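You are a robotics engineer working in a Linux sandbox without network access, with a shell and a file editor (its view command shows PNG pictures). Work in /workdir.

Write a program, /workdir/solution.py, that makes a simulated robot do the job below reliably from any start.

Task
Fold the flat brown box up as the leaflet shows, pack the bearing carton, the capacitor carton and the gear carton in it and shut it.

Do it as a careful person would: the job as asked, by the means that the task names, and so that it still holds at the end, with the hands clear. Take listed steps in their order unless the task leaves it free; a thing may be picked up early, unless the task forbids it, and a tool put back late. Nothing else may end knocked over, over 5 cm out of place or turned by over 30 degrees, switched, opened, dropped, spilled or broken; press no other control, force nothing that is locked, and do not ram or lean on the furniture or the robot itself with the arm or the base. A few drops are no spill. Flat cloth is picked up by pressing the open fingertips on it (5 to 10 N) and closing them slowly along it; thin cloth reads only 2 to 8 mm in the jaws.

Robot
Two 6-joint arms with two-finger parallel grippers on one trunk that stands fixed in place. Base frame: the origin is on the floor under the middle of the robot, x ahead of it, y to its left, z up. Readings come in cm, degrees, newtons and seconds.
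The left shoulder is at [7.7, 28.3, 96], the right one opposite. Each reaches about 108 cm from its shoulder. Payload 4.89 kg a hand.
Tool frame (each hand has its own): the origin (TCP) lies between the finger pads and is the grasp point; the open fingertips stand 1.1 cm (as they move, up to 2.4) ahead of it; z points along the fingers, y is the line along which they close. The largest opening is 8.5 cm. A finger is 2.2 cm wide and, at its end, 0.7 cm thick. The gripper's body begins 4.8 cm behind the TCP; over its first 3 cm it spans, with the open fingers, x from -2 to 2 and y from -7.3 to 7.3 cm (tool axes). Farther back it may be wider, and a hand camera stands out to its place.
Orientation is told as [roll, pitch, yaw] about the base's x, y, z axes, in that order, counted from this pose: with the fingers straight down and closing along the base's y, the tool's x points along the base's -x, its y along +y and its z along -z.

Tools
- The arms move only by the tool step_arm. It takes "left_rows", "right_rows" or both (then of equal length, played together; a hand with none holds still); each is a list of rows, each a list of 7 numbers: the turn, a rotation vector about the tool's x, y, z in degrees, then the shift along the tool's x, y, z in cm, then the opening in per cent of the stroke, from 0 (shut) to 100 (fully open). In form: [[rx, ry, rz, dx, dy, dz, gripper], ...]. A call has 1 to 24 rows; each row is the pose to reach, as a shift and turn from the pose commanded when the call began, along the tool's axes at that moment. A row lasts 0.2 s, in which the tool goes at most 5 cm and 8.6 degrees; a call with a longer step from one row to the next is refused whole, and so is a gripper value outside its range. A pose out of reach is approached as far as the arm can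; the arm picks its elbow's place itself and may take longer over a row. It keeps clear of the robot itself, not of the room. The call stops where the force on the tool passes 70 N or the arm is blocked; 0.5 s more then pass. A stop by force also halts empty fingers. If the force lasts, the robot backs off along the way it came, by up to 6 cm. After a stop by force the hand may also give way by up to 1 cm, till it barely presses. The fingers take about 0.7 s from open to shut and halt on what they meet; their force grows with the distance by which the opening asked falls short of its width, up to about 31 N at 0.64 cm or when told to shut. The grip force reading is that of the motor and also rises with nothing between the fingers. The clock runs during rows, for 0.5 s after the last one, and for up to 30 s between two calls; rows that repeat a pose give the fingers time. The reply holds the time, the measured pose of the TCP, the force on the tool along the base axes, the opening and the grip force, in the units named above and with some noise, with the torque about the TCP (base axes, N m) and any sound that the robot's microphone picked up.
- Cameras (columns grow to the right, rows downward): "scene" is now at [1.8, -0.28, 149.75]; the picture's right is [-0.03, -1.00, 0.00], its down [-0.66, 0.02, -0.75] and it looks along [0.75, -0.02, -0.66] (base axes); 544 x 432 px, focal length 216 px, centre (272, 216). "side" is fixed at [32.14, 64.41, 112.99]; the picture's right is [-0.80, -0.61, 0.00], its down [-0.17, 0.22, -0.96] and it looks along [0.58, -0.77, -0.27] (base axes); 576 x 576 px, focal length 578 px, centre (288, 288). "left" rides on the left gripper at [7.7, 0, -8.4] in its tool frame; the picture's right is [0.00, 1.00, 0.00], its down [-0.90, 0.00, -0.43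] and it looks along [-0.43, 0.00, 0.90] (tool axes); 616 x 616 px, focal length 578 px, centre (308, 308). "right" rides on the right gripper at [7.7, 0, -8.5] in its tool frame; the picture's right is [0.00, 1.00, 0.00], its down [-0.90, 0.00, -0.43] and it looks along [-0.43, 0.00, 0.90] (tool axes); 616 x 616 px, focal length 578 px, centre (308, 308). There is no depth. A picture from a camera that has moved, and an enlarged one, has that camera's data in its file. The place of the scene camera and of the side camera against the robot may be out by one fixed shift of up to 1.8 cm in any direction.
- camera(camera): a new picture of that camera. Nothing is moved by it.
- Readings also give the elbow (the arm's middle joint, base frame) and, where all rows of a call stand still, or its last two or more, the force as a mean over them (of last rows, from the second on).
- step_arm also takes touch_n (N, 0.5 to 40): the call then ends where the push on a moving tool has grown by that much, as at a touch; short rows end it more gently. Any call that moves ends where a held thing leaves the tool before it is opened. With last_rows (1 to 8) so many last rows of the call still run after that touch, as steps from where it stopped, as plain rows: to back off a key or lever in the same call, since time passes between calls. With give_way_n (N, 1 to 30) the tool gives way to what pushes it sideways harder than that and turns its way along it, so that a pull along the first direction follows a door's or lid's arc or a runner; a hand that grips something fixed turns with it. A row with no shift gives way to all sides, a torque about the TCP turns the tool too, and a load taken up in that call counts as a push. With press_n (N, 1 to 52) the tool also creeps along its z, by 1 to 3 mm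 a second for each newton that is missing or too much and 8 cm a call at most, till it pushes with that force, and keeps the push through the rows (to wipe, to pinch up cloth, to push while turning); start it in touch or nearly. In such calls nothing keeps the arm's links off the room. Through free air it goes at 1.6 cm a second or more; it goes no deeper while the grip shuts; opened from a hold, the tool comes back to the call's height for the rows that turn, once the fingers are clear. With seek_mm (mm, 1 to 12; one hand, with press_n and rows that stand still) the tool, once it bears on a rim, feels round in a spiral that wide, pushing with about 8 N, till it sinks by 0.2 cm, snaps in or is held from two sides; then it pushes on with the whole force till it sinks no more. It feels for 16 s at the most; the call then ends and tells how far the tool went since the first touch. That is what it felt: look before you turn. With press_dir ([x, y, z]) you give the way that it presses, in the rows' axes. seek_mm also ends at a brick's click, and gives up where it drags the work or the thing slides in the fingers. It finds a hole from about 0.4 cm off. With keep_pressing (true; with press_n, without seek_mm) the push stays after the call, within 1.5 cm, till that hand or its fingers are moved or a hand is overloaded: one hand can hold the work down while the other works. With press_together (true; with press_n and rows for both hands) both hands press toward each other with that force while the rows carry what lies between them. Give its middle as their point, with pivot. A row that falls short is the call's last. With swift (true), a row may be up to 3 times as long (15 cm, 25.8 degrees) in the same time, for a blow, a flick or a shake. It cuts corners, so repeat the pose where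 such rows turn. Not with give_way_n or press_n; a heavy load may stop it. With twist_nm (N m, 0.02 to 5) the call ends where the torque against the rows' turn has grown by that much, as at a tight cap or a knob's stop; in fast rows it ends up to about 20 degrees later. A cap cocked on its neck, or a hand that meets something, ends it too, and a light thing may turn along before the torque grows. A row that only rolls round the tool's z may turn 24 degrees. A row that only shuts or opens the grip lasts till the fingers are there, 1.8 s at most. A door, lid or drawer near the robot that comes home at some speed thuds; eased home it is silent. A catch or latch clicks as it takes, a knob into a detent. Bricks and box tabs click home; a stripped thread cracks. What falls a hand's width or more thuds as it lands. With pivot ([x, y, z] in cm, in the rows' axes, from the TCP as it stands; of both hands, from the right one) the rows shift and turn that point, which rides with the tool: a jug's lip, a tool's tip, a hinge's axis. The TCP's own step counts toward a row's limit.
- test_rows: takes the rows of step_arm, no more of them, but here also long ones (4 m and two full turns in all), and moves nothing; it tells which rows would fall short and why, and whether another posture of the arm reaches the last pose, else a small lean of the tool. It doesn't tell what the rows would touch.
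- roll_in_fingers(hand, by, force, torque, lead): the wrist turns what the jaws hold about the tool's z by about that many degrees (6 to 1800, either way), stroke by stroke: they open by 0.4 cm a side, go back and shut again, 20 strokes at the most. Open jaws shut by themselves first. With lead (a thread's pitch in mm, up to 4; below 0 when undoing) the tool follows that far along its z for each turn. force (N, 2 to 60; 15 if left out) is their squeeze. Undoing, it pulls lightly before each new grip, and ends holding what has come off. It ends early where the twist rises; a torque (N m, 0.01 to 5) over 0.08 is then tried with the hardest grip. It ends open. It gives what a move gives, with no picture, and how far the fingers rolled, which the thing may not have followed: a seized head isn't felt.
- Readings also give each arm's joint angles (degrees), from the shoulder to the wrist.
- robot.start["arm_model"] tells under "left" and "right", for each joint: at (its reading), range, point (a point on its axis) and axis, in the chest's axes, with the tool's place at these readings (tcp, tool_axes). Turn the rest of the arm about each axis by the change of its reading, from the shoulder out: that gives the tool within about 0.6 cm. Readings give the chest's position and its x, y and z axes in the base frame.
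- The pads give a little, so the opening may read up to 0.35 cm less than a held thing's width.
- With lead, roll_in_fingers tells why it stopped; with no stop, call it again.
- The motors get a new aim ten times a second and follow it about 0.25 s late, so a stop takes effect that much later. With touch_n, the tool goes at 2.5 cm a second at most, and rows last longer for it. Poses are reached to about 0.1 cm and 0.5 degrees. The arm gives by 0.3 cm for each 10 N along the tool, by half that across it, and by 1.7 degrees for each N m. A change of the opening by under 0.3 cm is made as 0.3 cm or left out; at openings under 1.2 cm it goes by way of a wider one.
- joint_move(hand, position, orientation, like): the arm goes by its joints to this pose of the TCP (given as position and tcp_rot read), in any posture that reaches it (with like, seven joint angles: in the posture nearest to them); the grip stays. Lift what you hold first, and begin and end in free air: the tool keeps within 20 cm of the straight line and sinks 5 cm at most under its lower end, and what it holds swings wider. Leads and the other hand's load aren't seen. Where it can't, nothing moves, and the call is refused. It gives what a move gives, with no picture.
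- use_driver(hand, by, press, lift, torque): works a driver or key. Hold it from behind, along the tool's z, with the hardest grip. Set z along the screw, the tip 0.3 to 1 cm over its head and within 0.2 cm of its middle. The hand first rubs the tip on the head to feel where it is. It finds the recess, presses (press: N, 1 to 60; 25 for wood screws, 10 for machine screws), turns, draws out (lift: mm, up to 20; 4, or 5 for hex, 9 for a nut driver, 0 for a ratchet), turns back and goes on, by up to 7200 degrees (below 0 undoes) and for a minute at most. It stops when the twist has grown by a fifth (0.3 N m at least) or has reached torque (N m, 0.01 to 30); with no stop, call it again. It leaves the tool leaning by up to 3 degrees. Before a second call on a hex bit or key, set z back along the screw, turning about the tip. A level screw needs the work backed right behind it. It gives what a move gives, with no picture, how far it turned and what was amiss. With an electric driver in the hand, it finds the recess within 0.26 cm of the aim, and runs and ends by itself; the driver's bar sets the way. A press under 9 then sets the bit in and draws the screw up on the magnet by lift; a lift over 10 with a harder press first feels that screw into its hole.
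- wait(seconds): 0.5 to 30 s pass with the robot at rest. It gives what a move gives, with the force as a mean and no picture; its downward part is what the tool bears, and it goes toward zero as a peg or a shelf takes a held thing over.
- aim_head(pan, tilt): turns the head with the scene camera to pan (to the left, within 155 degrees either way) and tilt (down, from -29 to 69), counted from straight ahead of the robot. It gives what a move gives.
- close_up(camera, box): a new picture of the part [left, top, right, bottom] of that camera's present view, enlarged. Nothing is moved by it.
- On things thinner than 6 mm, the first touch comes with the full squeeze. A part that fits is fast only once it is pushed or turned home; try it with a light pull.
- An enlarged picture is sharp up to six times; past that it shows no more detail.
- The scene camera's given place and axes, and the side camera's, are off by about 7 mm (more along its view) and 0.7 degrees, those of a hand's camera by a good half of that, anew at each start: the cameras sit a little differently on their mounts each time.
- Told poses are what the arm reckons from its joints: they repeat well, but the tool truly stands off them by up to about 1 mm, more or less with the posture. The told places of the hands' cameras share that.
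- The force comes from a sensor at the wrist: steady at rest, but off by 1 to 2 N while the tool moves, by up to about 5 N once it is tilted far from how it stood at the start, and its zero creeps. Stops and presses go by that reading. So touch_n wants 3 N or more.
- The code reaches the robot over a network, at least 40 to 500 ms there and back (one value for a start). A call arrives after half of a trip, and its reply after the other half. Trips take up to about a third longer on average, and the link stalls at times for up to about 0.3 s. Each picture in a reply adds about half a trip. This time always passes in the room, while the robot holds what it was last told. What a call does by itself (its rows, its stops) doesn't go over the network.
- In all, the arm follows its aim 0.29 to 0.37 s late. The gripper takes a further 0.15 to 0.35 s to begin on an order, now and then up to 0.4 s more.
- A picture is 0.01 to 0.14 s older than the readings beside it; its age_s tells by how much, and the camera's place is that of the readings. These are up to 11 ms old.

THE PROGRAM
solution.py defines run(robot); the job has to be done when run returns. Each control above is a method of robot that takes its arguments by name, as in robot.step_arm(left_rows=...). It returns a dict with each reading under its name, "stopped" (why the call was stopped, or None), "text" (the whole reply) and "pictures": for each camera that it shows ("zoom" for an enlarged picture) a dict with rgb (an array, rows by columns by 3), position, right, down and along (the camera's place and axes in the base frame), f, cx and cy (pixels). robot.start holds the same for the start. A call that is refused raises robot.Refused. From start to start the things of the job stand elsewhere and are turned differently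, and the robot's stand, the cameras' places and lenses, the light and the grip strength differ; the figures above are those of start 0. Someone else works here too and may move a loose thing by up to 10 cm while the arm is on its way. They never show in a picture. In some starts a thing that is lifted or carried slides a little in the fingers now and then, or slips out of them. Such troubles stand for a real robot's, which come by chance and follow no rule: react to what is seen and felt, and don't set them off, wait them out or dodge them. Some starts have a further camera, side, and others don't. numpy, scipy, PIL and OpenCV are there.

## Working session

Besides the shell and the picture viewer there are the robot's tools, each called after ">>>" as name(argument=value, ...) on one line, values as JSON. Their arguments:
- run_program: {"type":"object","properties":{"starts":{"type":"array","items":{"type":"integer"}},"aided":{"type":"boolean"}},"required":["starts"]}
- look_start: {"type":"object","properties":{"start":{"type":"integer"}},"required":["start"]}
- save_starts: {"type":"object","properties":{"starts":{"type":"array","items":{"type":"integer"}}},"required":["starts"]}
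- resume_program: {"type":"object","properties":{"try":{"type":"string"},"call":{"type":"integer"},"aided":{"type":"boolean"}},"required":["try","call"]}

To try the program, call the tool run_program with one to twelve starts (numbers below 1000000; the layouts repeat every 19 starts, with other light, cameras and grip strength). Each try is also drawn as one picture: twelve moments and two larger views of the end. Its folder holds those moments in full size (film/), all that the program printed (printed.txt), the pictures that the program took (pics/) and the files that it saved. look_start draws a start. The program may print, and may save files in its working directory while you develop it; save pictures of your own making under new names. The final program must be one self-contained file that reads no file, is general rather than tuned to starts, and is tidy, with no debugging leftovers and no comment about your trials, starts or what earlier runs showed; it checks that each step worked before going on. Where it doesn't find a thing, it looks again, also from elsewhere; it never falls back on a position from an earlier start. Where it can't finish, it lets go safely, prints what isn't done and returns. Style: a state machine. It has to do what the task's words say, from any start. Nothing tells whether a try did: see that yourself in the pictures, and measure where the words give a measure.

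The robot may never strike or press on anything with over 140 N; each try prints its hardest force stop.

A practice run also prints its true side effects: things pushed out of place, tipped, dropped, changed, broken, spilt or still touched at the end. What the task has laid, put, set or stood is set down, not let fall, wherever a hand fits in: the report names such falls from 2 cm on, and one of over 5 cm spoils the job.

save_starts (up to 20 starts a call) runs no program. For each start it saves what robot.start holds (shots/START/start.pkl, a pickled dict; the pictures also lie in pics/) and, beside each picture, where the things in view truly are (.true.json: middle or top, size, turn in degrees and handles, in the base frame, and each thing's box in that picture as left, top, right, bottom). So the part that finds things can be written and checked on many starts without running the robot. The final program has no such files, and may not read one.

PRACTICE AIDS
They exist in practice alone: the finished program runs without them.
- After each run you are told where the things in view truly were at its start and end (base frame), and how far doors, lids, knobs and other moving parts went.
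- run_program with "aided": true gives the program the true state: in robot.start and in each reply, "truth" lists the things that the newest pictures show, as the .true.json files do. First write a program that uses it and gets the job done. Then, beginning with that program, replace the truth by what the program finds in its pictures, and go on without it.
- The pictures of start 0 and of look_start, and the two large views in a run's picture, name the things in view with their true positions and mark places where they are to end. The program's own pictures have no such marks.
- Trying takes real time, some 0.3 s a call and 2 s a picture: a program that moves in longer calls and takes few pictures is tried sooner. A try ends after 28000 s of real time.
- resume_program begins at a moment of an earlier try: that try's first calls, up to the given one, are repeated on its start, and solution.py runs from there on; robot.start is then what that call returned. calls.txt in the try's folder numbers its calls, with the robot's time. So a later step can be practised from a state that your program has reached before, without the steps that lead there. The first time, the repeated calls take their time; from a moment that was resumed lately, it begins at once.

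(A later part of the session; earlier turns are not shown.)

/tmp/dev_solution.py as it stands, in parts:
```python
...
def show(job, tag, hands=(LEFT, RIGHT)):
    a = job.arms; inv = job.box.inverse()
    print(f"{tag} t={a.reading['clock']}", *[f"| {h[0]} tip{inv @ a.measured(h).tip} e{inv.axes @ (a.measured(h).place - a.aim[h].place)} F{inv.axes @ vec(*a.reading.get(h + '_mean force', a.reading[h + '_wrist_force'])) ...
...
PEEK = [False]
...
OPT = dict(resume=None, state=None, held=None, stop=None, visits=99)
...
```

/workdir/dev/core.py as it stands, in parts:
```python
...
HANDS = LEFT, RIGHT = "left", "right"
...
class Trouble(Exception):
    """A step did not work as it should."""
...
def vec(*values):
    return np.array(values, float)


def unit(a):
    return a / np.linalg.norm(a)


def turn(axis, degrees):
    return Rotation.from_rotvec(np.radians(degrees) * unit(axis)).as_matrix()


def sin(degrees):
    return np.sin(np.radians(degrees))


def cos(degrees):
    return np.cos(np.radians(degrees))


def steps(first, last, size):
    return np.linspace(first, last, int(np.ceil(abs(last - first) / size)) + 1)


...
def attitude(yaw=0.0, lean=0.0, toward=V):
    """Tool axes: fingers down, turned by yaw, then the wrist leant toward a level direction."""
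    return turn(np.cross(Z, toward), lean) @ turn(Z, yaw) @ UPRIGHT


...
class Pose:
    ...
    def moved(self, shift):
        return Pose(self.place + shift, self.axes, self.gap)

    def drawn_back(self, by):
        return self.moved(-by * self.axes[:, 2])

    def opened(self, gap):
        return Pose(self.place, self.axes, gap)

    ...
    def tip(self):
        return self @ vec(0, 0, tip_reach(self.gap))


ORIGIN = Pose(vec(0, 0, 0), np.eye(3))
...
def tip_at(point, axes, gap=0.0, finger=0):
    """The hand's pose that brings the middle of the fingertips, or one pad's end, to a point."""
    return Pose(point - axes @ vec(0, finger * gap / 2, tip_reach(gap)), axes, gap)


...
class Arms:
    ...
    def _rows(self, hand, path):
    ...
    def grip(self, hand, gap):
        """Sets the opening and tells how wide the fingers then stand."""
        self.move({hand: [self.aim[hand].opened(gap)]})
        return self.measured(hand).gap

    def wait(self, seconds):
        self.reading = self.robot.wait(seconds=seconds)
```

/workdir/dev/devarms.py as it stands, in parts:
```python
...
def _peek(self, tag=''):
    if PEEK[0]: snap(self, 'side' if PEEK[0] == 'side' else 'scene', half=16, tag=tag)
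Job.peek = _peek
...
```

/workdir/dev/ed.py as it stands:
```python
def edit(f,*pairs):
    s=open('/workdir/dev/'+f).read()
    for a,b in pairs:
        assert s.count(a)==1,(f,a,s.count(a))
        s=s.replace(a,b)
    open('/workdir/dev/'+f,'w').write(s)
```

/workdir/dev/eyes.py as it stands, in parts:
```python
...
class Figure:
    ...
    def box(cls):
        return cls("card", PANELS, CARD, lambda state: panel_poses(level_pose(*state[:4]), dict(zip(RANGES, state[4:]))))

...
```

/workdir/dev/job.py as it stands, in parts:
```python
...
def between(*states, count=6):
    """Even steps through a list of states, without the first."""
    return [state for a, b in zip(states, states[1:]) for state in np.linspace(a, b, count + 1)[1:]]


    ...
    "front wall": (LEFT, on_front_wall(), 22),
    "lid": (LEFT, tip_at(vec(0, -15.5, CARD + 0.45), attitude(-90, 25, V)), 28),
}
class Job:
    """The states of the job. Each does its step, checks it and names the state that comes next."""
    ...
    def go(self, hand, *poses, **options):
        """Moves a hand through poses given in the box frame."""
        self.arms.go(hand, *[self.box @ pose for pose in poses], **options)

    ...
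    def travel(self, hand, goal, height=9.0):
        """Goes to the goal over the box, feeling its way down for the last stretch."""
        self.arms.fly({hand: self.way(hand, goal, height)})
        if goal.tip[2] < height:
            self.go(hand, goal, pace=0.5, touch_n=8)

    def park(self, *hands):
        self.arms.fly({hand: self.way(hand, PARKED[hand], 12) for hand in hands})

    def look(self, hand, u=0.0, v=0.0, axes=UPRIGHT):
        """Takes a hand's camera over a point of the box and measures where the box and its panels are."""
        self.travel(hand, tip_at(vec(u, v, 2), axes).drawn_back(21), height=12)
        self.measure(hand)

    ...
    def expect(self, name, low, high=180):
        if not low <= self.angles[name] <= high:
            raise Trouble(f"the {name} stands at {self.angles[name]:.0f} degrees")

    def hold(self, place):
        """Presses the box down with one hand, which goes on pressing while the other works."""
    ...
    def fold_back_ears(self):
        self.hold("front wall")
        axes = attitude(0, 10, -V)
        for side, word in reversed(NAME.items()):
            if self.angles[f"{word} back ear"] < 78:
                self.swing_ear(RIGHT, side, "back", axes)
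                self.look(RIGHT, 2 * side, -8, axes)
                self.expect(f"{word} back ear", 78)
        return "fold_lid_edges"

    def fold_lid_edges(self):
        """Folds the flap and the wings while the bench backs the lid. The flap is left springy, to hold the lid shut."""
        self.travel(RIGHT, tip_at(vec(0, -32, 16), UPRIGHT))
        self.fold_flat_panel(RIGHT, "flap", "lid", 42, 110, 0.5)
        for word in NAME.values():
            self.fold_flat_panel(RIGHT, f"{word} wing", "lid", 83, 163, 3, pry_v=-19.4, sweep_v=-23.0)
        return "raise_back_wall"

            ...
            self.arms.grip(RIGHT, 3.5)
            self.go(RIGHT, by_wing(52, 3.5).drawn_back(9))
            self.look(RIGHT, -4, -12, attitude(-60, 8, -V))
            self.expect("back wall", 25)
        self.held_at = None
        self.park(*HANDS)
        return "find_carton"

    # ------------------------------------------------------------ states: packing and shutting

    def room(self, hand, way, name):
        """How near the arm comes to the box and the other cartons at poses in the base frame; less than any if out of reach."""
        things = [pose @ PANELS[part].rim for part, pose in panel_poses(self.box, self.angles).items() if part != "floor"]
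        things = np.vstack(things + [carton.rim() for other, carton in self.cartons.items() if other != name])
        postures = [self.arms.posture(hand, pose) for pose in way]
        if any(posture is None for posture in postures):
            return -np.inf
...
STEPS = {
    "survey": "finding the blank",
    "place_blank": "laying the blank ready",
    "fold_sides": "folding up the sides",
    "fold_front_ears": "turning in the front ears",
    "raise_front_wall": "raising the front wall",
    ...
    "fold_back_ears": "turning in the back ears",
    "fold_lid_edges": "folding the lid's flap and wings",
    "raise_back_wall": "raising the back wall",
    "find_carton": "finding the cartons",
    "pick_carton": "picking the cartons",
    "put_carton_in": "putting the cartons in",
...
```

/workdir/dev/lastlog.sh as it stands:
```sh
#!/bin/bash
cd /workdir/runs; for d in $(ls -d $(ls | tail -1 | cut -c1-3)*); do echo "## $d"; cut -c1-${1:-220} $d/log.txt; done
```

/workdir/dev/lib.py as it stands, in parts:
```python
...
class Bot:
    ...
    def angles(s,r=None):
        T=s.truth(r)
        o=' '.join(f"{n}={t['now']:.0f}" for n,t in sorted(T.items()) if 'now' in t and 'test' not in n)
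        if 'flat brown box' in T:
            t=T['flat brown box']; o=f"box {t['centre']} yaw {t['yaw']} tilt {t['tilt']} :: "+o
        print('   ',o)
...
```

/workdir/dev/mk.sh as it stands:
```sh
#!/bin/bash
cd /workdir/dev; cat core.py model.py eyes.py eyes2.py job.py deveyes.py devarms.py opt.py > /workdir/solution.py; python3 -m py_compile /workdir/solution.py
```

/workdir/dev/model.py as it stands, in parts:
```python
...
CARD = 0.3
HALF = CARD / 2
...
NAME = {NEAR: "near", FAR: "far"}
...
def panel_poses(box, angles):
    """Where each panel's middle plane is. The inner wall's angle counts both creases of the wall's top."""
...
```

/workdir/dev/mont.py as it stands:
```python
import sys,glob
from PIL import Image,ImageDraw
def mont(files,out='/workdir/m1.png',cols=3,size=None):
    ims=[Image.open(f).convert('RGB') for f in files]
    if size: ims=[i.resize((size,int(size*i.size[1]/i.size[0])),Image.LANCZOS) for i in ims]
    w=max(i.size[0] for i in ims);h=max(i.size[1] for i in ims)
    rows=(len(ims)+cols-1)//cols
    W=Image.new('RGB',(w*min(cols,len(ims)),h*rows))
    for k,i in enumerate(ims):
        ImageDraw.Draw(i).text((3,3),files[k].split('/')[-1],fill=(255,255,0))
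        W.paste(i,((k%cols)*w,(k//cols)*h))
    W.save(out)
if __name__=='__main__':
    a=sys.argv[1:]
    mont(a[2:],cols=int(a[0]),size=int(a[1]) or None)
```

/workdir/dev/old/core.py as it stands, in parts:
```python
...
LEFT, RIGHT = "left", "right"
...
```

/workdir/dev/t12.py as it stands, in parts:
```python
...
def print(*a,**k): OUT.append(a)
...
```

```bash
cd /workdir/dev && python - <<'EOF'
s=open('job.py').read()
a=s.index('    def fold_lid_edges(self):'); b=s.index('    # ------------------------------------------------------------ states: packing and shutting')
new='''    def look_at_lid(self):
        self.look(RIGHT, -4, -12, attitude(-60, 8, -V))

    def raise_back_wall(self):
        """Hooks the fingertips under the near wing, which stands out over the bench's edge, and swings the lid up by it."""
        def under_wing(wall):
            axes = attitude(0, OPT.get('lean', 50), unit(-U - OPT.get('diag', 0.6) * V))
            edge = panel_poses(ORIGIN, {"back wall": wall})["near wing"] @ vec(-12.25, -20, -HALF)
            return tip_at(edge - axes @ vec(-1.1, 0.65, -1.4), axes)

        rest = self.angles["back wall"]
        if rest < 30:
            self.hold("front wall")
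            self.unsure |= {"back wall", "lid"}
            start = under_wing(rest).moved(-0.5 * Z)
            self.travel(RIGHT, start.moved(-2.5 * U))
            show(self, 'beside'); self.peek()  #DEV
            self.go(RIGHT, start, pace=0.5, touch_n=8)
            show(self, 'under'); self.peek()  #DEV
            self.go(RIGHT, *[under_wing(wall) for wall in steps(rest, 97, 4)])
            self.arms.wait(25)
            show(self, 'raised'); self.peek()  #DEV
            self.go(RIGHT, *[under_wing(wall) for wall in steps(97, 40, 5)], under_wing(40).moved(-4 * U))
            self.look_at_lid()
            self.expect("back wall", 30)
        return "fold_lid_edges"

    def bend_lid_edge(self, name, wanted, u, v, way, seconds):
        """Takes a wing or the flap in the jaws and turns it about its crease, so far that it springs back to wanted.

        The way lists the back wall's angle, the panel's angle, the fingers' heading on the panel and their opening.
        """
        def jaws(wall, angle, heading, gap):
            panel = panel_poses(ORIGIN, {**self.angles, "back wall": wall, name: angle})[name]
            return panel @ tip_at(vec(u, v, 0), turn(Z, heading) @ attitude(0, 90, -V)).opened(gap)

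        if self.angles[name] >= wanted:
            return
        self.hold("front wall")
        rest = self.angles["back wall"], self.angles[name], 0
        self.unsure |= {name, "back wall", "lid"}
        start = jaws(*rest, 3.5)
        self.travel(RIGHT, start.drawn_back(6), height=start.drawn_back(6).tip[2] + 3)
        self.go(RIGHT, start, pace=0.6, touch_n=6)
        show(self, 'around'); self.peek()  #DEV
        if not 0.1 < self.arms.grip(RIGHT, 0) < 0.7:
            raise Trouble(f"the {name} is not in the jaws")
        last = (*rest, 0)
        for state in way:
            self.go(RIGHT, *[jaws(*step[:3], state[3]) for step in between(last, state, count=8)], swing=5.0)
            show(self, f'at {state}'); self.peek()  #DEV
            last = state
        self.arms.wait(seconds)
        show(self, 'held'); self.peek()  #DEV
        end = rest[0] - 5, wanted + 5, last[2]
        self.go(RIGHT, *[jaws(*step, 0) for step in between(last[:3], end)], swing=5.0)
        self.arms.grip(RIGHT, 3.0)
        self.go(RIGHT, jaws(*end, 3.0).drawn_back(7))
        self.look_at_lid()
        self.expect(name, wanted)

    def fold_lid_edges(self):
        """Folds the wings and then the flap, which is left springy to hold the lid shut."""
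        for side, word in NAME.items():
            way = (22, 85, 0, 0), (22, 90, 0, 0.6), (22, 112, 60 * side, 0.6), (22, 112, 60 * side, 0), (22, 145, 60 * side, 0)
            self.bend_lid_edge(f"{word} wing", 78, 10.6 * side, -23.8, way, 25)
        self.bend_lid_edge("flap", 42, 0, -29.8, [(20, 110, 0, 0)], 0.5)
        self.held_at = None
        self.park(*HANDS)
        return "find_carton"

'''
s=s[:a]+new+s[b:]
s=s.replace('''                self.expect(f"{word} back ear", 78)
        return "fold_lid_edges"''','''                self.expect(f"{word} back ear", 78)
        return "raise_back_wall"''')
s=s.replace('''    "fold_lid_edges": "folding the lid's flap and wings",
    "raise_back_wall": "raising the back wall",
''','''    "raise_back_wall": "raising the back wall",
    "fold_lid_edges": "folding the lid's wings and flap",
''')
open('job.py','w').write(s)
EOF
cat > opt.py <<'EOF'
OPT.update(resume='056_start309', state='raise_back_wall', visits=1); PEEK[0]=True
EOF
./mk.sh
```

```text
(no output)
```

>>> resume_program(try="056_start309", call=154, aided=true)

```text
start 309: the program ran to its end; ended at 489 s after 15 calls; force stops 0; side effects: spares box front is still touched; spares box roll is still touched; picture: runs/063_start309/film.png
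truly, at the start (base frame, cm): flat brown box middle [55.2, -10.2, 76.1], turned 167.0 degrees; bearing carton middle [80.6, 4.3, 77.2], turned -73.0 degrees; flat brown box inside top [55.1, -10.4, 76.3], turned 167.0 degrees; capacitor carton middle [80.4, -6.8, 77.3], turned -106.0 degrees; gear carton middle [80.2, -15.3, 77.1], turned -90.0 degrees; flat brown box lid middle [50.6, -30.3, 76.1], turned to -0.0 degrees (shut 90.0, open 0.0); flat brown box left lid wing middle [60.3, -32.9, 76.1], turned to 0.0 degrees (shut 90.0, open 0.0); flat brown box inner wall middle [58.7, 5.4, 76.1], turned to 0.0 degrees (shut 90.0, open 0.0); flat brown box lid flap middle [48.5, -39.7, 76.1], turned to 0.0 degrees (shut 90.0, open 0.0); flat brown box wall top middle [58.1, 2.8, 76.1], turned to -0.0 degrees (shut 90.0, open 0.0); flat brown box back wall middle [52.8, -20.5, 76.1], turned to -0.0 degrees (shut 90.0, open 0.0); flat brown box left back ear middle [63.6, -22.9, 76.1], turned to 0.0 degrees (shut 90.0, open 0.0); flat brown box right lid wing middle [40.8, -28.4, 76.1], turned to 0.0 degrees (shut 90.0, open 0.0); flat brown box front wall middle [57.5, 0.1, 76.1], turned to -0.0 degrees (shut 90.0, open 0.0); test block lid middle [77.2, 30.0, 79.0], turned to -0.0 degrees (shut 0.0, open 100.0); flat brown box left front ear middle [68.3, -2.2, 76.1], turned to -0.0 degrees (shut 90.0, open 0.0)
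truly, at the end (base frame, cm): flat brown box middle [53.5, 15.7, 76.1], turned -180.0 degrees; bearing carton middle [80.6, 4.3, 77.2], turned -73.0 degrees; flat brown box inside top [53.5, 15.5, 76.3], turned -180.0 degrees; capacitor carton middle [80.4, -6.8, 77.3], turned -106.0 degrees; gear carton middle [80.2, -15.3, 77.1], turned -90.0 degrees; flat brown box wall top middle [53.5, 23.4, 80.9], turned to 91.3 degrees (shut 90.0, open 0.0); flat brown box front wall middle [53.5, 23.8, 78.6], turned to 90.5 degrees (shut 90.0, open 0.0); flat brown box inner wall middle [53.5, 23.1, 78.6], turned to 87.8 degrees (shut 90.0, open 0.0); flat brown box left front ear middle [59.3, 23.5, 78.6], turned to 90.1 degrees (shut 90.0, open 0.0); flat brown box right front ear middle [47.8, 23.5, 78.6], turned to 90.1 degrees (shut 90.0, open 0.0); flat brown box left side middle [62.2, 15.7, 78.6], turned to 89.5 degrees (shut 90.0, open 0.0); flat brown box right side middle [44.9, 15.7, 78.6], turned to 89.5 degrees (shut 90.0, open 0.0); flat brown box left back ear middle [59.5, 8.0, 78.6], turned to 92.5 degrees (shut 90.0, open 0.0); flat brown box right back ear middle [47.6, 8.0, 78.6], turned to 92.3 degrees (shut 90.0, open 0.0); flat brown box back wall middle [53.6, 5.1, 76.1], turned to -0.0 degrees (shut 90.0, open 0.0); test block lid middle [77.2, 30.0, 79.0], turned to -0.0 degrees (shut 0.0, open 100.0)
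truly, parts that move: flat brown box lid turns from 90 (shut) to 0 (open) degrees: -0 at the start, -0.3 to 0.1 on the way, -0 at the end; flat brown box left lid wing turns from 90 (shut) to 0 (open) degrees: 0 at the start, 0 to 0 on the way, 0 at the end; flat brown box inner wall turns from 90 (shut) to 0 (open) degrees: 0 at the start, 0 to 123.5 on the way, 87.8 at the end; flat brown box lid flap turns from 90 (shut) to 0 (open) degrees: 0 at the start, -0.1 to 0 on the way, 0 at the end; flat brown box wall top turns from 90 (shut) to 0 (open) degrees: -0 at the start, -0 to 93.3 on the way, 91.3 at the end; flat brown box back wall turns from 90 (shut) to 0 (open) degrees: -0 at the start, -1.5 to 0.3 on the way, -0 at the end; flat brown box left back ear turns from 90 (shut) to 0 (open) degrees: 0 at the start, -24.5 to 165 on the way, 92.5 at the end; flat brown box right lid wing turns from 90 (shut) to 0 (open) degrees: 0 at the start, 0 to 0 on the way, -0 at the end
Trouble with raising the back wall: the back wall stands at 1 degrees.
```

```bash
cd /workdir/dev && ./lastlog.sh 260
```

```text
## 063_start309
resumed fold_lid_edges 432.9 433.9
== raise_back_wall 433.9
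   NOTE 441.9 ["right hand out of reach, approached as far as the arm can: row 17 (row 17: the arm would meet the robot's body; short by 0.4 cm and 0.0 degrees)"]
beside t=441.9 | l tip[0.23 8.37 4.88] e[ 0.17  0.34 -0.38] F[ 2.51  3.49 21.7 ] g0.0 | r tip[-14.57 -19.79   0.88] e[-0.03  0.07  3.25] F[ 0.1  0.9 -0.1] g0.0
     >  box[-0.01  0.07  0.02] yaw 0.0 tilt 0 nS=90 fS=90 nFE=90 fFE=90 nBE=92 fBE=93 FW=90 WT=91 IW=88 unseen:BW,FLAP,fW
under t=444.7 | l tip[0.23 8.37 4.88] e[ 0.17  0.34 -0.38] F[ 2.71  3.39 21.4 ] g0.0 | r tip[-12.08 -19.79   0.93] e[-0.04  0.07  3.3 ] F[-0.5  0.5 -1.3] g0.0
     >  box[-0.01  0.07  0.02] yaw 0.0 tilt 0 nS=90 fS=90 nFE=90 fFE=90 nBE=92 FW=90 WT=91 IW=88 unseen:fBE,BW,fW
raised t=478.7 | l tip[0.24 8.33 4.8 ] e[ 0.19  0.31 -0.46] F[ 1.53  3.38 21.28] g0.0 | r tip[-12.07  -6.63  13.35] e[-0.04  0.08  3.3 ] F[-0.09  0.72 -0.79] g0.0
     >  box[-0.01 -0.03  0.02] yaw 0.0 tilt 0 nS=90 fS=90 nFE=90 fFE=90 nBE=92 fBE=93 FW=90 WT=91 IW=88 unseen:LID,FLAP,fW
     locate [53.56 15.08 76.08  0.  ] [53.57 15.94 76.08  0.53]
     look#0 [53.56 15.63 76.08] 0.1 err[ 0.06 -0.07  0.08] 0.08 q0.18 0.34 bw=1/-0 lid=-1 nfe=96/90 nbe=96/92  3.9s
Trouble with raising the back wall: the back wall stands at 1 degrees.
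== recover 486.9
```

```bash
cd /workdir/dev && cat > opt.py <<'EOF'
OPT.update(resume='056_start309', state='scan', visits=1); PEEK[0]=True
STEPS['scan']='scan'
def scan(self):
    for diag in (-30,0,20,35,50,65):
        o=[]
        for lean in (30,35,40,45,50,55,60):
            axes = attitude(0, lean, vec(-cos(diag),-sin(diag),0))
            P=[]
            for wall,du,dz in ((0,-2.0,6),(0,-2.0,-.5),(0,0,0),(20,0,0),(50,0,0),(97,0,0)):
                edge = panel_poses(ORIGIN, {"back wall": wall})["near wing"] @ vec(-12.25+du, -20, -HALF+dz)
                P.append(self.box@tip_at(edge - axes @ vec(-1.1, 0.65, -1.4), axes))
            r=self.arms.robot.test_rows(right_rows=self.arms._rows(RIGHT,P))
            t=r['text']
            o.append(f"{lean}:"+('ok' if 'short by' not in t else t[t.index('row'):][:50]))
        print(diag,o)
    print(t)
Job.scan=scan
EOF
./mk.sh
```

```text
(no output)
```

>>> resume_program(try="056_start309", call=154, aided=true)

```text
start 309: the program ran to its end; ended at 451 s after 43 calls; force stops 0; side effects: spares box front is still touched; spares box roll is still touched; picture: runs/064_start309/film.png
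truly, at the start (base frame, cm): flat brown box middle [55.2, -10.2, 76.1], turned 167.0 degrees; bearing carton middle [80.6, 4.3, 77.2], turned -73.0 degrees; flat brown box inside top [55.1, -10.4, 76.3], turned 167.0 degrees; capacitor carton middle [80.4, -6.8, 77.3], turned -106.0 degrees; gear carton middle [80.2, -15.3, 77.1], turned -90.0 degrees; flat brown box lid middle [50.6, -30.3, 76.1], turned to -0.0 degrees (shut 90.0, open 0.0); flat brown box left lid wing middle [60.3, -32.9, 76.1], turned to 0.0 degrees (shut 90.0, open 0.0); flat brown box inner wall middle [58.7, 5.4, 76.1], turned to 0.0 degrees (shut 90.0, open 0.0); flat brown box lid flap middle [48.5, -39.7, 76.1], turned to 0.0 degrees (shut 90.0, open 0.0); flat brown box wall top middle [58.1, 2.8, 76.1], turned to -0.0 degrees (shut 90.0, open 0.0); flat brown box back wall middle [52.8, -20.5, 76.1], turned to -0.0 degrees (shut 90.0, open 0.0); flat brown box left back ear middle [63.6, -22.9, 76.1], turned to 0.0 degrees (shut 90.0, open 0.0); flat brown box right lid wing middle [40.8, -28.4, 76.1], turned to 0.0 degrees (shut 90.0, open 0.0); flat brown box front wall middle [57.5, 0.1, 76.1], turned to -0.0 degrees (shut 90.0, open 0.0); test block lid middle [77.2, 30.0, 79.0], turned to -0.0 degrees (shut 0.0, open 100.0); flat brown box left front ear middle [68.3, -2.2, 76.1], turned to -0.0 degrees (shut 90.0, open 0.0)
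truly, at the end (base frame, cm): flat brown box middle [53.5, 15.8, 76.1], turned -180.0 degrees; bearing carton middle [80.6, 4.3, 77.2], turned -73.0 degrees; flat brown box inside top [53.5, 15.6, 76.3], turned -180.0 degrees; capacitor carton middle [80.4, -6.8, 77.3], turned -106.0 degrees; gear carton middle [80.2, -15.3, 77.1], turned -90.0 degrees; flat brown box wall top middle [53.5, 23.6, 80.9], turned to 91.4 degrees (shut 90.0, open 0.0); flat brown box front wall middle [53.5, 23.9, 78.6], turned to 90.5 degrees (shut 90.0, open 0.0); flat brown box inner wall middle [53.5, 23.2, 78.6], turned to 87.8 degrees (shut 90.0, open 0.0); flat brown box right front ear middle [47.8, 23.6, 78.6], turned to 90.1 degrees (shut 90.0, open 0.0); flat brown box left side middle [62.2, 15.8, 78.6], turned to 89.5 degrees (shut 90.0, open 0.0); flat brown box right side middle [44.8, 15.8, 78.6], turned to 89.5 degrees (shut 90.0, open 0.0); flat brown box left back ear middle [59.5, 8.1, 78.6], turned to 92.6 degrees (shut 90.0, open 0.0); flat brown box right back ear middle [47.6, 8.1, 78.6], turned to 92.3 degrees (shut 90.0, open 0.0); flat brown box back wall middle [53.5, 5.2, 76.1], turned to -0.0 degrees (shut 90.0, open 0.0); test block lid middle [77.2, 30.0, 79.0], turned to -0.0 degrees (shut 0.0, open 100.0); quick-connect test block middle [78.0, 30.0, 78.1], turned -90.0 degrees
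truly, parts that move: flat brown box lid turns from 90 (shut) to 0 (open) degrees: -0 at the start, -0 to -0 on the way, -0 at the end; flat brown box left lid wing turns from 90 (shut) to 0 (open) degrees: 0 at the start, 0 to 0 on the way, 0 at the end; flat brown box inner wall turns from 90 (shut) to 0 (open) degrees: 0 at the start, 0 to 87.8 on the way, 87.8 at the end; flat brown box lid flap turns from 90 (shut) to 0 (open) degrees: 0 at the start, 0 to 0 on the way, 0 at the end; flat brown box wall top turns from 90 (shut) to 0 (open) degrees: -0 at the start, -0 to 91.4 on the way, 91.4 at the end; flat brown box back wall turns from 90 (shut) to 0 (open) degrees: -0 at the start, -0 to -0 on the way, -0 at the end; flat brown box left back ear turns from 90 (shut) to 0 (open) degrees: 0 at the start, 0 to 92.6 on the way, 92.6 at the end; flat brown box right lid wing turns from 90 (shut) to 0 (open) degrees: 0 at the start, 0 to 0 on the way, 0 at the end
The box is folded, packed and shut.
```

```bash
cd /workdir/dev && ./lastlog.sh 460
```

```text
## 064_start309
resumed fold_lid_edges 432.9 433.9
== scan 433.9
-30 ['30:ok', '35:ok', '40:ok', '45:ok', '50:ok', '55:ok', '60:ok']
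0 ['30:ok', '35:ok', '40:ok', '45:ok', "50:row 2, 3 (row 2: the arm would meet the robot's bo", "55:row 2, 3 (row 2: the arm would meet the robot's bo", "60:row 2, 3, 4 (row 2: the arm would meet the robot's"]
20 ['30:ok', '35:ok', '40:ok', "45:row 2, 3 (row 2: the arm would meet the robot's bo", "50:row 2, 3 (row 2: the arm would meet the robot's bo", "55:row 2, 3, 4 (row 2: the arm would meet the robot's", '60:row 1, 2, 3, 4, 5 (row 1: the arm would meet the r']
35 ['30:ok', '35:ok', '40:ok', "45:row 2 (row 2: the arm would meet the robot's body;", "50:row 2, 3 (row 2: the arm would meet the robot's bo", "55:row 2, 3, 4 (row 2: the arm would meet the robot's", '60:row 1, 2, 3, 4, 5 (row 1: the arm would meet the r']
50 ['30:ok', '35:ok', '40:ok', '45:ok', "50:row 2 (row 2: the arm would meet the robot's body;", "55:row 2, 3 (row 2: the arm would meet the robot's bo", "60:row 2, 3, 4 (row 2: the arm would meet the robot's"]
65 ['30:ok', '35:ok', '40:ok', '45:ok', '50:ok', '55:ok', "60:row 2 (row 2: the arm would meet the robot's body;"]
right hand would fall short: row 2 (row 2: the arm would meet the robot's body; short by 1.8 cm and 0.0 degrees; another posture of the arm reaches the last pose)
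The box is folded, packed and shut.
```

```bash
cd /workdir/dev && python - <<'EOF'
from ed import edit
edit('job.py',("attitude(0, OPT.get('lean', 50), unit(-U - OPT.get('diag', 0.6) * V))","attitude(0, 40, -U)"))
EOF
cat > opt.py <<'EOF'
OPT.update(resume='056_start309', state='raise_back_wall', visits=2); PEEK[0]=True
EOF
./mk.sh
```

```text
(no output)
```

>>> resume_program(try="056_start309", call=154, aided=true)

```text
start 309: the program ran to its end; ended at 593 s after 47 calls; force stops 0; side effects: spares box front is still touched; spares box left dust is still touched; picture: runs/065_start309/film.png
truly, at the start (base frame, cm): flat brown box middle [55.2, -10.2, 76.1], turned 167.0 degrees; bearing carton middle [80.6, 4.3, 77.2], turned -73.0 degrees; flat brown box inside top [55.1, -10.4, 76.3], turned 167.0 degrees; capacitor carton middle [80.4, -6.8, 77.3], turned -106.0 degrees; gear carton middle [80.2, -15.3, 77.1], turned -90.0 degrees; flat brown box lid middle [50.6, -30.3, 76.1], turned to -0.0 degrees (shut 90.0, open 0.0); flat brown box left lid wing middle [60.3, -32.9, 76.1], turned to 0.0 degrees (shut 90.0, open 0.0); flat brown box inner wall middle [58.7, 5.4, 76.1], turned to 0.0 degrees (shut 90.0, open 0.0); flat brown box lid flap middle [48.5, -39.7, 76.1], turned to 0.0 degrees (shut 90.0, open 0.0); flat brown box wall top middle [58.1, 2.8, 76.1], turned to -0.0 degrees (shut 90.0, open 0.0); flat brown box back wall middle [52.8, -20.5, 76.1], turned to -0.0 degrees (shut 90.0, open 0.0); flat brown box left back ear middle [63.6, -22.9, 76.1], turned to 0.0 degrees (shut 90.0, open 0.0); flat brown box right lid wing middle [40.8, -28.4, 76.1], turned to 0.0 degrees (shut 90.0, open 0.0); flat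 brown box front wall middle [57.5, 0.1, 76.1], turned to -0.0 degrees (shut 90.0, open 0.0); test block lid middle [77.2, 30.0, 79.0], turned to -0.0 degrees (shut 0.0, open 100.0); flat brown box left front ear middle [68.3, -2.2, 76.1], turned to -0.0 degrees (shut 90.0, open 0.0)
truly, at the end (base frame, cm): flat brown box middle [53.1, 14.7, 76.8], turned -178.0 degrees; bearing carton middle [80.6, 4.3, 77.2], turned -73.0 degrees; flat brown box inside top [53.1, 14.6, 76.9], turned -178.0 degrees; capacitor carton middle [80.4, -6.8, 77.3], turned -106.0 degrees; gear carton middle [80.2, -15.3, 77.1], turned -90.0 degrees; flat brown box front wall middle [52.8, 22.8, 79.5], turned to 89.4 degrees (shut 90.0, open 0.0); flat brown box wall top middle [52.7, 22.4, 81.9], turned to 89.9 degrees (shut 90.0, open 0.0); flat brown box inner wall middle [52.8, 22.1, 79.5], turned to 89.2 degrees (shut 90.0, open 0.0); flat brown box left lid wing middle [61.4, -4.1, 83.7], turned to 94.3 degrees (shut 90.0, open 0.0); flat brown box lid middle [53.5, -4.8, 81.5], turned to 0.6 degrees (shut 90.0, open 0.0); flat brown box lid flap middle [53.5, -13.6, 85.4], turned to -1.4 degrees (shut 90.0, open 0.0); flat brown box left side middle [61.7, 14.9, 79.6], turned to 89.4 degrees (shut 90.0, open 0.0); flat brown box right side middle [44.4, 14.4, 78.9], turned to 89.4 degrees (shut 90.0, open 0.0); flat brown box left back ear middle [59.2, 7.1, 79.2], turned to 92.4 degrees (shut 90.0, open 0.0); flat brown box right lid wing middle [44.9, -4.6, 83.0], turned to 82.6 degrees (shut 90.0, open 0.0); flat brown box back wall middle [53.4, 4.4, 77.5], turned to 25.6 degrees (shut 90.0, open 0.0)
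truly, parts that move: flat brown box lid turns from 90 (shut) to 0 (open) degrees: -0 at the start, -3.6 to 9.4 on the way, 0.6 at the end; flat brown box left lid wing turns from 90 (shut) to 0 (open) degrees: 0 at the start, -0.2 to 94.3 on the way, 94.3 at the end; flat brown box inner wall turns from 90 (shut) to 0 (open) degrees: 0 at the start, 0 to 89.2 on the way, 89.2 at the end; flat brown box lid flap turns from 90 (shut) to 0 (open) degrees: 0 at the start, -3.2 to 0 on the way, -1.4 at the end; flat brown box wall top turns from 90 (shut) to 0 (open) degrees: -0 at the start, -0 to 91.4 on the way, 89.9 at the end; flat brown box back wall turns from 90 (shut) to 0 (open) degrees: -0 at the start, -0 to 90.6 on the way, 25.6 at the end; flat brown box left back ear turns from 90 (shut) to 0 (open) degrees: 0 at the start, 0 to 92.6 on the way, 92.4 at the end; flat brown box right lid wing turns from 90 (shut) to 0 (open) degrees: 0 at the start, 0 to 140.4 on the way, 82.6 at the end
Trouble with folding the lid's wings and flap: the right arm was stopped (stopped in row 10 (right hand): the held thing left the tool; the commanded pose is now the measured one).
```

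```bash
cd /workdir/dev && cat > lid.sh <<'EOF'
#!/bin/bash
./lastlog.sh 330 | sed -E 's/ (nS|fS|nFE|fFE|FW|WT|IW)=-?[0-9]+//g; s/ unseen:.*//; s/\| l tip[^F]*F/| lF/'
EOF
chmod +x lid.sh; ./lid.sh
```

```text
## 065_start309
resumed fold_lid_edges 432.9 433.9
== raise_back_wall 433.9
beside t=442.8 | lF[ 2.91  3.59 21.2 ] g0.0 | r tip[-14.72 -20.56  -2.36] e[-0.02  0.09 -0.08] F[-0.1  1.3  0.3] g0.0
     >  box[-0.01  0.07  0.02] yaw 0.0 tilt 0 nBE=92 fBE=93
under t=445.5 | lF[ 2.81  3.29 21.1 ] g0.0 | r tip[-12.24 -20.51  -2.3 ] e[-0.04  0.14 -0.02] F[-1.1  1.3 -0.5] g0.0
     >  box[-0.01  0.07  0.02] yaw 0.0 tilt 0 nBE=92
raised t=479.6 | lF[ 3.55  3.44 20.88] g0.0 | r tip[-12.22  -7.48  10.12] e[-0.03  0.02 -0.03] F[-1.61 -0.93 -0.08] g0.0
     >  box[ 0.09 -0.03  0.22] yaw 1.0 tilt 1 nBE=92 BW=91 LID=9 nW=6
     look#0 [53.66 15.51 76.08] 0.7 err[ 0.06 -0.09  0.08] 0.12 q0.29 0.33 bw=43/43 lid=0/0 nfe=96/90  3.3s
== fold_lid_edges 487.8
around t=500.8 | lF[ 2.54  3.27 20.7 ] g0.0 | r tip[-10.61 -19.64  10.74] e[-0.02  0.08 -0.09] F[ 0.68 -1.31 -1.5 ] g3.48
     >  box[-0.06  0.09  0.02] yaw 1.0 tilt 0 nBE=92 fBE=93 BW=43 nW=1
at (22, 85, 0, 0) t=509.1 | lF[ 2.65  3.67 20.9 ] g0.0 | r tip[ -8.43 -21.76   8.19] e[-0.03  0.   -0.05] F[ 1.65 -3.52  0.2 ] g0.32
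     >  box[-0.06 -0.01  0.02] yaw 1.0 tilt 0 nBE=92 fBE=92 BW=24 LID=-2 nW=84
at (22, 90, 0, 0.6) t=512.4 | lF[ 2.85  3.76 20.6 ] g0.0 | r tip[ -8.23 -21.7    8.2 ] e[-0.03  0.06 -0.05] F[-0.61 -0.89 -1.6 ] g0.32
     >  box[ 0.04 -0.21  0.02] yaw 1.0 tilt 0 nBE=92 BW=26 LID=-3 FLAP=-3 nW=90
at (22, 112, -60, 0.6) t=517.3 | lF[ 2.64  2.97 20.4 ] g0.0 | r tip[ -7.34 -21.89   8.15] e[-0.06 -0.09  0.07] F[-0.25 -3.8   3.2 ] g0.32
     >  box[ 0.04 -0.31  0.02] yaw 1.0 tilt 0 nBE=92 BW=20 LID=9 FLAP=-1 nW=112
at (22, 112, -60, 0) t=520.6 | lF[ 2.52  3.34 20.52] g0.0 | r tip[ -7.31 -21.91   8.14] e[-0.03 -0.1   0.06] F[ 0.44 -3.59  2.73] g0.32
     >  box[ 0.04 -0.31  0.02] yaw 1.0 tilt 0 nBE=92 BW=20 LID=9 FLAP=-1 nW=112
at (22, 145, -60, 0) t=524.0 | lF[ 3.05  3.76 20.3 ] g0.0 | r tip[ -6.3  -22.55   7.34] e[-0.13 -0.38  0.12] F[ -5.06 -12.33   4.9 ] g0.4
     >  box[ 0.24 -0.41  0.02] yaw 2.0 tilt 0 nBE=92 BW=23 FLAP=-3 nW=140
held t=550.4 | lF[ 2.83  6.88 21.78] g0.0 | r tip[ -6.2  -22.48   7.29] e[-0.03 -0.31  0.07] F[ -2.12 -10.94   4.06] g0.4
     >  box[ 0.24 -0.31  0.02] yaw 2.0 tilt 0 nBE=92 BW=24 FLAP=-3 nW=140
     look#1 [53.72 14.96 76.08] 0.6 err[ 0.02 -0.04  0.08] 0.07 q0.28 0.34 bw=30/32 lid=1/-2 nwg=83/83  4.7s
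around t=576.5 | lF[ 1.93  3.38 20.9 ] g0.0 | r tip[ 10.61 -21.8    8.03] e[ 0.   -0.06 -0.08] F[ 0.89 -1.21 -1.8 ] g3.48
     >  box[-0.02  0.04  0.02] yaw 0.0 tilt 0 nBE=92 fBE=92 BW=32 LID=-2 FLAP=-1
at (22, 85, 0, 0) t=584.8 | lF[ 1.02  1.99 -1.4 ] g0.0 | r tip[  8.51 -21.69   8.37] e[ 0.1  -0.06 -0.06] F[ 0.88 -2.51  0.6 ] g0.32
     >  box[-0.22 -0.16  0.12] yaw 1.0 tilt 0 fBE=92 BW=21 LID=2 FLAP=-1 nW=83 fW=84
at (22, 90, 0, 0.6) t=589.0 | lF[ 1.7  -0.22 -2.  ] g0.0 | r tip[  8.21 -21.62   8.33] e[ 0.    0.01 -0.11] F[ 1.1  -0.31 -1.3 ] g0.68
     >  box[-0.62 -0.16  1.12] yaw 2.0 tilt 5 fBE=92 BW=24 LID=-1 FLAP=-1 nW=83 fW=76
   NOTE 592.5 ['stopped in row 10 (right hand): the held thing left the tool; the commanded pose is now the measured one']
Trouble with folding the lid's wings and flap: the right arm was stopped (stopped in row 10 (right hand): the held thing left the tool; the commanded pose is now the measured one).
== recover 592.5
```

```bash
cd /workdir/dev && python - <<'EOF'
from ed import edit
edit('job.py',
('''    "lid": (LEFT, tip_at(vec(0, -15.5, CARD + 0.45), attitude(-90, 25, V)), 28),''',
 '''    "tray": (LEFT, tip_at(vec(0, -1, CARD + 0.45), attitude(-90, 28, V)), 30),'''),
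('''            self.hold("front wall")
            self.unsure |= {"back wall", "lid"}''','''            self.hold("tray")
            self.unsure |= {"back wall", "lid"}'''),
('''        self.hold("front wall")
        rest = ''','''        self.hold("tray")
        rest = '''),
('''(22, 85, 0, 0), (22, 90, 0, 0.6), (22, 112, 60 * side, 0.6), (22, 112, 60 * side, 0), (22, 145, 60 * side, 0)''',
 '''(25, 100, 0, 0), (25, 100, 0, 0.9), (25, 105, 60 * side, 0.9), (25, 100, 60 * side, 0), (25, 147, 60 * side, 0)'''))
edit('devarms.py',("half=16, tag=tag)","where=PEEK[1] if len(PEEK) > 1 else (0, 0, 2), half=16, tag=tag)"))
EOF
cat > opt.py <<'EOF'
OPT.update(resume='056_start309', state='raise_back_wall', visits=2); PEEK[:]='side',(0,-14,6)
EOF
./mk.sh
```

```text
(no output)
```

>>> resume_program(try="056_start309", call=154, aided=true)

```text
start 309: the program ran to its end; ended at 702 s after 81 calls; force stops 0; side effects: none; picture: runs/066_start309/film.png
truly, at the start (base frame, cm): flat brown box middle [55.2, -10.2, 76.1], turned 167.0 degrees; bearing carton middle [80.6, 4.3, 77.2], turned -73.0 degrees; flat brown box inside top [55.1, -10.4, 76.3], turned 167.0 degrees; capacitor carton middle [80.4, -6.8, 77.3], turned -106.0 degrees; gear carton middle [80.2, -15.3, 77.1], turned -90.0 degrees; flat brown box lid middle [50.6, -30.3, 76.1], turned to -0.0 degrees (shut 90.0, open 0.0); flat brown box left lid wing middle [60.3, -32.9, 76.1], turned to 0.0 degrees (shut 90.0, open 0.0); flat brown box inner wall middle [58.7, 5.4, 76.1], turned to 0.0 degrees (shut 90.0, open 0.0); flat brown box lid flap middle [48.5, -39.7, 76.1], turned to 0.0 degrees (shut 90.0, open 0.0); flat brown box wall top middle [58.1, 2.8, 76.1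], turned to -0.0 degrees (shut 90.0, open 0.0); flat brown box back wall middle [52.8, -20.5, 76.1], turned to -0.0 degrees (shut 90.0, open 0.0); flat brown box left back ear middle [63.6, -22.9, 76.1], turned to 0.0 degrees (shut 90.0, open 0.0); flat brown box right lid wing middle [40.8, -28.4, 76.1], turned to 0.0 degrees (shut 90.0, open 0.0); flat brown box front wall middle [57.5, 0.1, 76.1], turned to -0.0 degrees (shut 90.0, open 0.0); test block lid middle [77.2, 30.0, 79.0], turned to -0.0 degrees (shut 0.0, open 100.0); flat brown box left front ear middle [68.3, -2.2, 76.1], turned to -0.0 degrees (shut 90.0, open 0.0)
truly, at the end (base frame, cm): flat brown box middle [53.7, 15.8, 76.1], turned -179.0 degrees; bearing carton middle [80.6, 4.3, 77.2], turned -73.0 degrees; flat brown box inside top [53.7, 15.6, 76.3], turned -179.0 degrees; capacitor carton middle [80.4, -6.8, 77.3], turned -106.0 degrees; gear carton middle [80.2, -15.3, 77.1], turned -90.0 degrees; flat brown box lid flap middle [53.9, -10.2, 88.0], turned to 47.9 degrees (shut 90.0, open 0.0); flat brown box wall top middle [53.6, 23.6, 81.0], turned to 90.6 degrees (shut 90.0, open 0.0); flat brown box front wall middle [53.6, 24.0, 78.6], turned to 89.4 degrees (shut 90.0, open 0.0); flat brown box inner wall middle [53.6, 23.3, 78.6], turned to 88.6 degrees (shut 90.0, open 0.0); flat brown box right lid wing middle [45.4, -2.6, 84.1], turned to 81.4 degrees (shut 90.0, open 0.0); flat brown box lid middle [53.9, -3.2, 82.3], turned to -0.3 degrees (shut 90.0, open 0.0); flat brown box right side middle [45.0, 15.7, 78.6], turned to 89.3 degrees (shut 90.0, open 0.0); flat brown box left lid wing middle [62.3, -2.5, 84.1], turned to 81.1 degrees (shut 90.0, open 0.0); flat brown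 box left side middle [62.4, 15.9, 78.6], turned to 89.2 degrees (shut 90.0, open 0.0); new white capacitor middle [73.1, 53.7, 76.9], turned -70.0 degrees; test block lid middle [77.2, 30.0, 79.0], turned to -0.0 degrees (shut 0.0, open 100.0)
truly, parts that move: flat brown box lid turns from 90 (shut) to 0 (open) degrees: -0 at the start, -6.2 to 9.5 on the way, -0.3 at the end; flat brown box left lid wing turns from 90 (shut) to 0 (open) degrees: 0 at the start, 0 to 136.2 on the way, 81.1 at the end; flat brown box inner wall turns from 90 (shut) to 0 (open) degrees: 0 at the start, 0 to 88.6 on the way, 88.6 at the end; flat brown box lid flap turns from 90 (shut) to 0 (open) degrees: 0 at the start, -1.5 to 109.6 on the way, 47.9 at the end; flat brown box wall top turns from 90 (shut) to 0 (open) degrees: -0 at the start, -0 to 91.4 on the way, 90.6 at the end; flat brown box back wall turns from 90 (shut) to 0 (open) degrees: -0 at the start, -0 to 90.6 on the way, 29.9 at the end; flat brown box left back ear turns from 90 (shut) to 0 (open) degrees: 0 at the start, 0 to 92.6 on the way, 92.3 at the end; flat brown box right lid wing turns from 90 (shut) to 0 (open) degrees: 0 at the start, -0.1 to 136.8 on the way, 81.4 at the end
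```

```bash
cd /workdir/dev && ./lid.sh; ls ../runs/066*/pics | grep png | tr '\n' ' '
```

```text
## 066_start309
resumed fold_lid_edges 432.9 433.9
== raise_back_wall 433.9
beside t=453.4 | lF[-5.31 -1.48 30.2 ] g0.0 | r tip[-14.7  -20.61  -2.33] e[-0.01  0.03 -0.05] F[-0.39  1.5   0.4 ] g0.0
     >  box[-0.01 -0.03  0.02] yaw 0.0 tilt 0 nBE=92 fBE=92
under t=456.8 | lF[-5.1  -1.38 30.  ] g0.0 | r tip[-12.22 -20.6   -2.36] e[-0.02  0.05 -0.08] F[-0.69  1.5  -0.3 ] g0.0
     >  box[-0.01 -0.03  0.02] yaw 0.0 tilt 0 nBE=92 fBE=92
raised t=490.7 | lF[-2.04 -0.59 28.97] g0.0 | r tip[-12.25  -7.51  10.1 ] e[-0.06 -0.01 -0.05] F[-0.39 -0.39 -0.53] g0.0
     >  box[0.19 0.07 0.02] yaw 0.0 tilt 0 nBE=92 fBE=92 BW=91 LID=10 nW=5
     look#0 [53.69 15.63 76.08] 0.6 err[-0.01 -0.17  0.08] 0.03 q0.33 0.37 bw=43/43 lid=0/0 nfe=96/90  2.7s
== fold_lid_edges 499.0
around t=511.5 | lF[-0.2 -0.5 28.4] g0.0 | r tip[-10.61 -19.75  10.74] e[-0.01 -0.02 -0.09] F[ 0.49 -1.4  -0.9 ] g3.48
     >  box[0.01 0.17 0.02] yaw 1.0 tilt 0 nBE=92 fBE=92 BW=43 nW=1
at (25, 100, 0, 0) t=520.0 | lF[-0.  -0.5 28.2] g0.0 | r tip[ -7.83 -21.33   8.84] e[-0.05 -0.   -0.08] F[ 0.49 -1.5   0.  ] g0.32
     >  box[0.01 0.17 0.02] yaw 0.0 tilt 0 nBE=92 fBE=92 BW=25 LID=-1 nW=100
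at (25, 100, 0, 0.9) t=523.3 | lF[ 0.16 -0.62 28.22] g0.0 | r tip[ -7.89 -21.38   8.88] e[-0.1  -0.05 -0.05] F[-0.9  -0.91 -1.1 ] g1.04
     >  box[0.01 0.17 0.02] yaw 1.0 tilt 0 nBE=92 fBE=92 BW=26 LID=-2 nW=91
at (25, 105, -60, 0.9) t=528.9 | lF[ 1.78 -2.12 30.3 ] g0.0 | r tip[ -7.7  -21.34   8.9 ] e[-0.13 -0.01  0.02] F[-1.91 -1.08 -0.1 ] g0.96
     >  box[0.11 0.17 0.02] yaw 1.0 tilt 0 nBE=92 fBE=92 BW=30 LID=-1 nW=100
at (25, 100, -60, 0) t=532.1 | lF[ 2.18 -2.02 30.5 ] g0.0 | r tip[ -7.77 -21.36   8.87] e[ 0.01 -0.04 -0.05] F[ 3.19 -0.83  0.4 ] g0.28
     >  box[0.11 0.17 0.02] yaw 1.0 tilt 0 nBE=92 fBE=92 BW=30 LID=-1 nW=100
at (25, 147, -60, 0) t=537.0 | lF[ 6.69 -1.07 31.1 ] g0.0 | r tip[ -6.33 -22.07   7.98] e[-0.25 -0.23  0.14] F[-11.21 -10.99   5.6 ] g0.56
     >  box[0.21 0.17 0.12] yaw 2.0 tilt 1 nBE=92 fBE=92 LID=1 nW=136
held t=563.4 | lF[ 8.39  2.18 29.41] g0.0 | r tip[ -6.25 -21.9    7.91] e[-0.14 -0.06  0.05] F[-6.63 -5.65  2.19] g0.6
     >  box[0.31 0.37 0.02] yaw 2.0 tilt 0 nBE=92 fBE=92 LID=-1 FLAP=-1 nW=137
     look#1 [53.7  15.68 76.08] 0.5 err[ 0.   -0.12  0.08] -0.07 q0.33 0.36 bw=38/38 lid=-2/-2 nwg=80/82  4.5s
around t=590.2 | lF[ 0.19 -0.9  31.5 ] g0.0 | r tip[ 10.67 -20.75   9.45] e[ 0.07  0.06 -0.07] F[ 0.79 -1.01 -1.1 ] g3.48
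     >  box[-0.    0.12  0.02] yaw 0.0 tilt 0 nBE=92 fBE=92 BW=38 FLAP=-1
at (25, 100, 0, 0) t=598.6 | lF[ 0.5 -0.6 30.7] g0.0 | r tip[  7.83 -21.56   8.49] e[ 0.05  0.03 -0.07] F[ 3.29 -1.33 -0.6 ] g0.32
     >  box[-0.    0.12  0.02] yaw 1.0 tilt 0 nBE=92 fBE=92 LID=-2 FLAP=-1 fW=100
at (25, 100, 0, 0.9) t=601.8 | lF[ 0.32 -0.56 31.1 ] g0.0 | r tip[  7.92 -21.62   8.46] e[ 0.12 -0.02 -0.1 ] F[ 3.51 -1.2  -0.7 ] g1.04
     >  box[-0.    0.12  0.02] yaw 0.0 tilt 0 nBE=92 fBE=92 LID=-2 FLAP=-2 fW=91
at (25, 105, 60, 0.9) t=606.7 | lF[-0.5 -0.4 31.3] g0.0 | r tip[  7.68 -21.59   8.39] e[ 0.11  0.02 -0.12] F[ 3.09 -1.82  0.7 ] g0.88
     >  box[-0.    0.12  0.02] yaw 0.0 tilt 0 nBE=92 fBE=92 FLAP=-2 fW=103
at (25, 100, 60, 0) t=610.0 | lF[-1.11 -0.89 31.4 ] g0.0 | r tip[  7.8  -21.57   8.49] e[ 0.02  0.02 -0.06] F[ 0.01  0.9  -0.5 ] g0.28
     >  box[-0.    0.12  0.02] yaw 0.0 tilt 0 nBE=92 fBE=92 LID=-1 FLAP=-2 fW=100
at (25, 147, 60, 0) t=614.8 | lF[-4.21 -1.47 31.3 ] g0.0 | r tip[  6.32 -22.47   7.42] e[ 0.23 -0.42 -0.04] F[ 9.85 -6.98  4.1 ] g0.56
     >  box[-0.2   0.12  0.12] yaw -2.0 tilt 1 nBE=92 fBE=92 BW=24 FLAP=-1 fW=136
held t=641.3 | lF[-4.95  1.98 28.59] g0.0 | r tip[  6.25 -22.28   7.38] e[ 0.14 -0.22 -0.1 ] F[ 6.73 -4.16  2.27] g0.64
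     >  box[-0.2   0.22  0.02] yaw -2.0 tilt 0 nBE=92 fBE=92 BW=24 FLAP=-1 fW=136
     look#2 [53.78 15.7  76.08] 0.5 err[-0.02 -0.1   0.08] 0.04 q0.33 0.36 bw=35/37 lid=0/-3 fwg=82  5.1s
around t=670.1 | lF[ 1.3   0.39 30.5 ] g0.0 | r tip[  0.07 -25.92  12.49] e[ 0.07  0.04 -0.14] F[ 1.09 -1.11 -1.5 ] g3.48
     >  box[0.02 0.1  0.02] yaw 0.0 tilt 0 nBE=92 fBE=92 BW=37 LID=-3 FLAP=-1
at (20, 110, 0, 0) t=678.7 | lF[ 1.5  -0.51 30.9 ] g0.0 | r tip[  0.06 -25.95   8.14] e[ 0.05  0.09 -0.06] F[-1.47  3.01  1.  ] g0.28
     >  box[0.02 0.1  0.02] yaw 0.0 tilt 0 nBE=92 fBE=92 FLAP=110 fW=81
held t=680.7 | lF[ 1.6  -0.57 30.52] g0.0 | r tip[  0.09 -25.95   8.14] e[ 0.08  0.09 -0.06] F[-0.47  3.24  0.89] g0.28
     >  box[0.02 0.1  0.02] yaw 1.0 tilt 0 nBE=92 fBE=92 FLAP=110 fW=81
     look#3 [53.78 15.69 76.08] 0.5 err[-0.02 -0.11  0.08] 0.02 q0.31 0.35 bw=29/30 lid=1/-0 flap=49/48  4.8s
== find_carton 701.8
190_right.png 191_scene.png 198_side.png 199_zoom.png 201_zoom.png 207_zoom.png 210_zoom.png 211_right.png 215_zoom.png 219_zoom.png 221_zoom.png 223_zoom.png 225_zoom.png 227_zoom.png 230_zoom.png 235_zoom.png 236_right.png 240_zoom.png 244_zoom.png 246_zoom.png 248_zoom.png 250_zoom.png 252_zoom.png 255_zoom.png 260_zoom.png 261_right.png 265_zoom.png 269_zoom.png 271_zoom.png 276_zoom.png 277_right.png 
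```

```bash
cd /workdir/dev && P=../runs/066_start309/pics; python mont.py 3 500 $P/207_zoom.png $P/225_zoom.png $P/230_zoom.png $P/255_zoom.png $P/271_zoom.png $P/277_right.png
```

```text
(no output)
```

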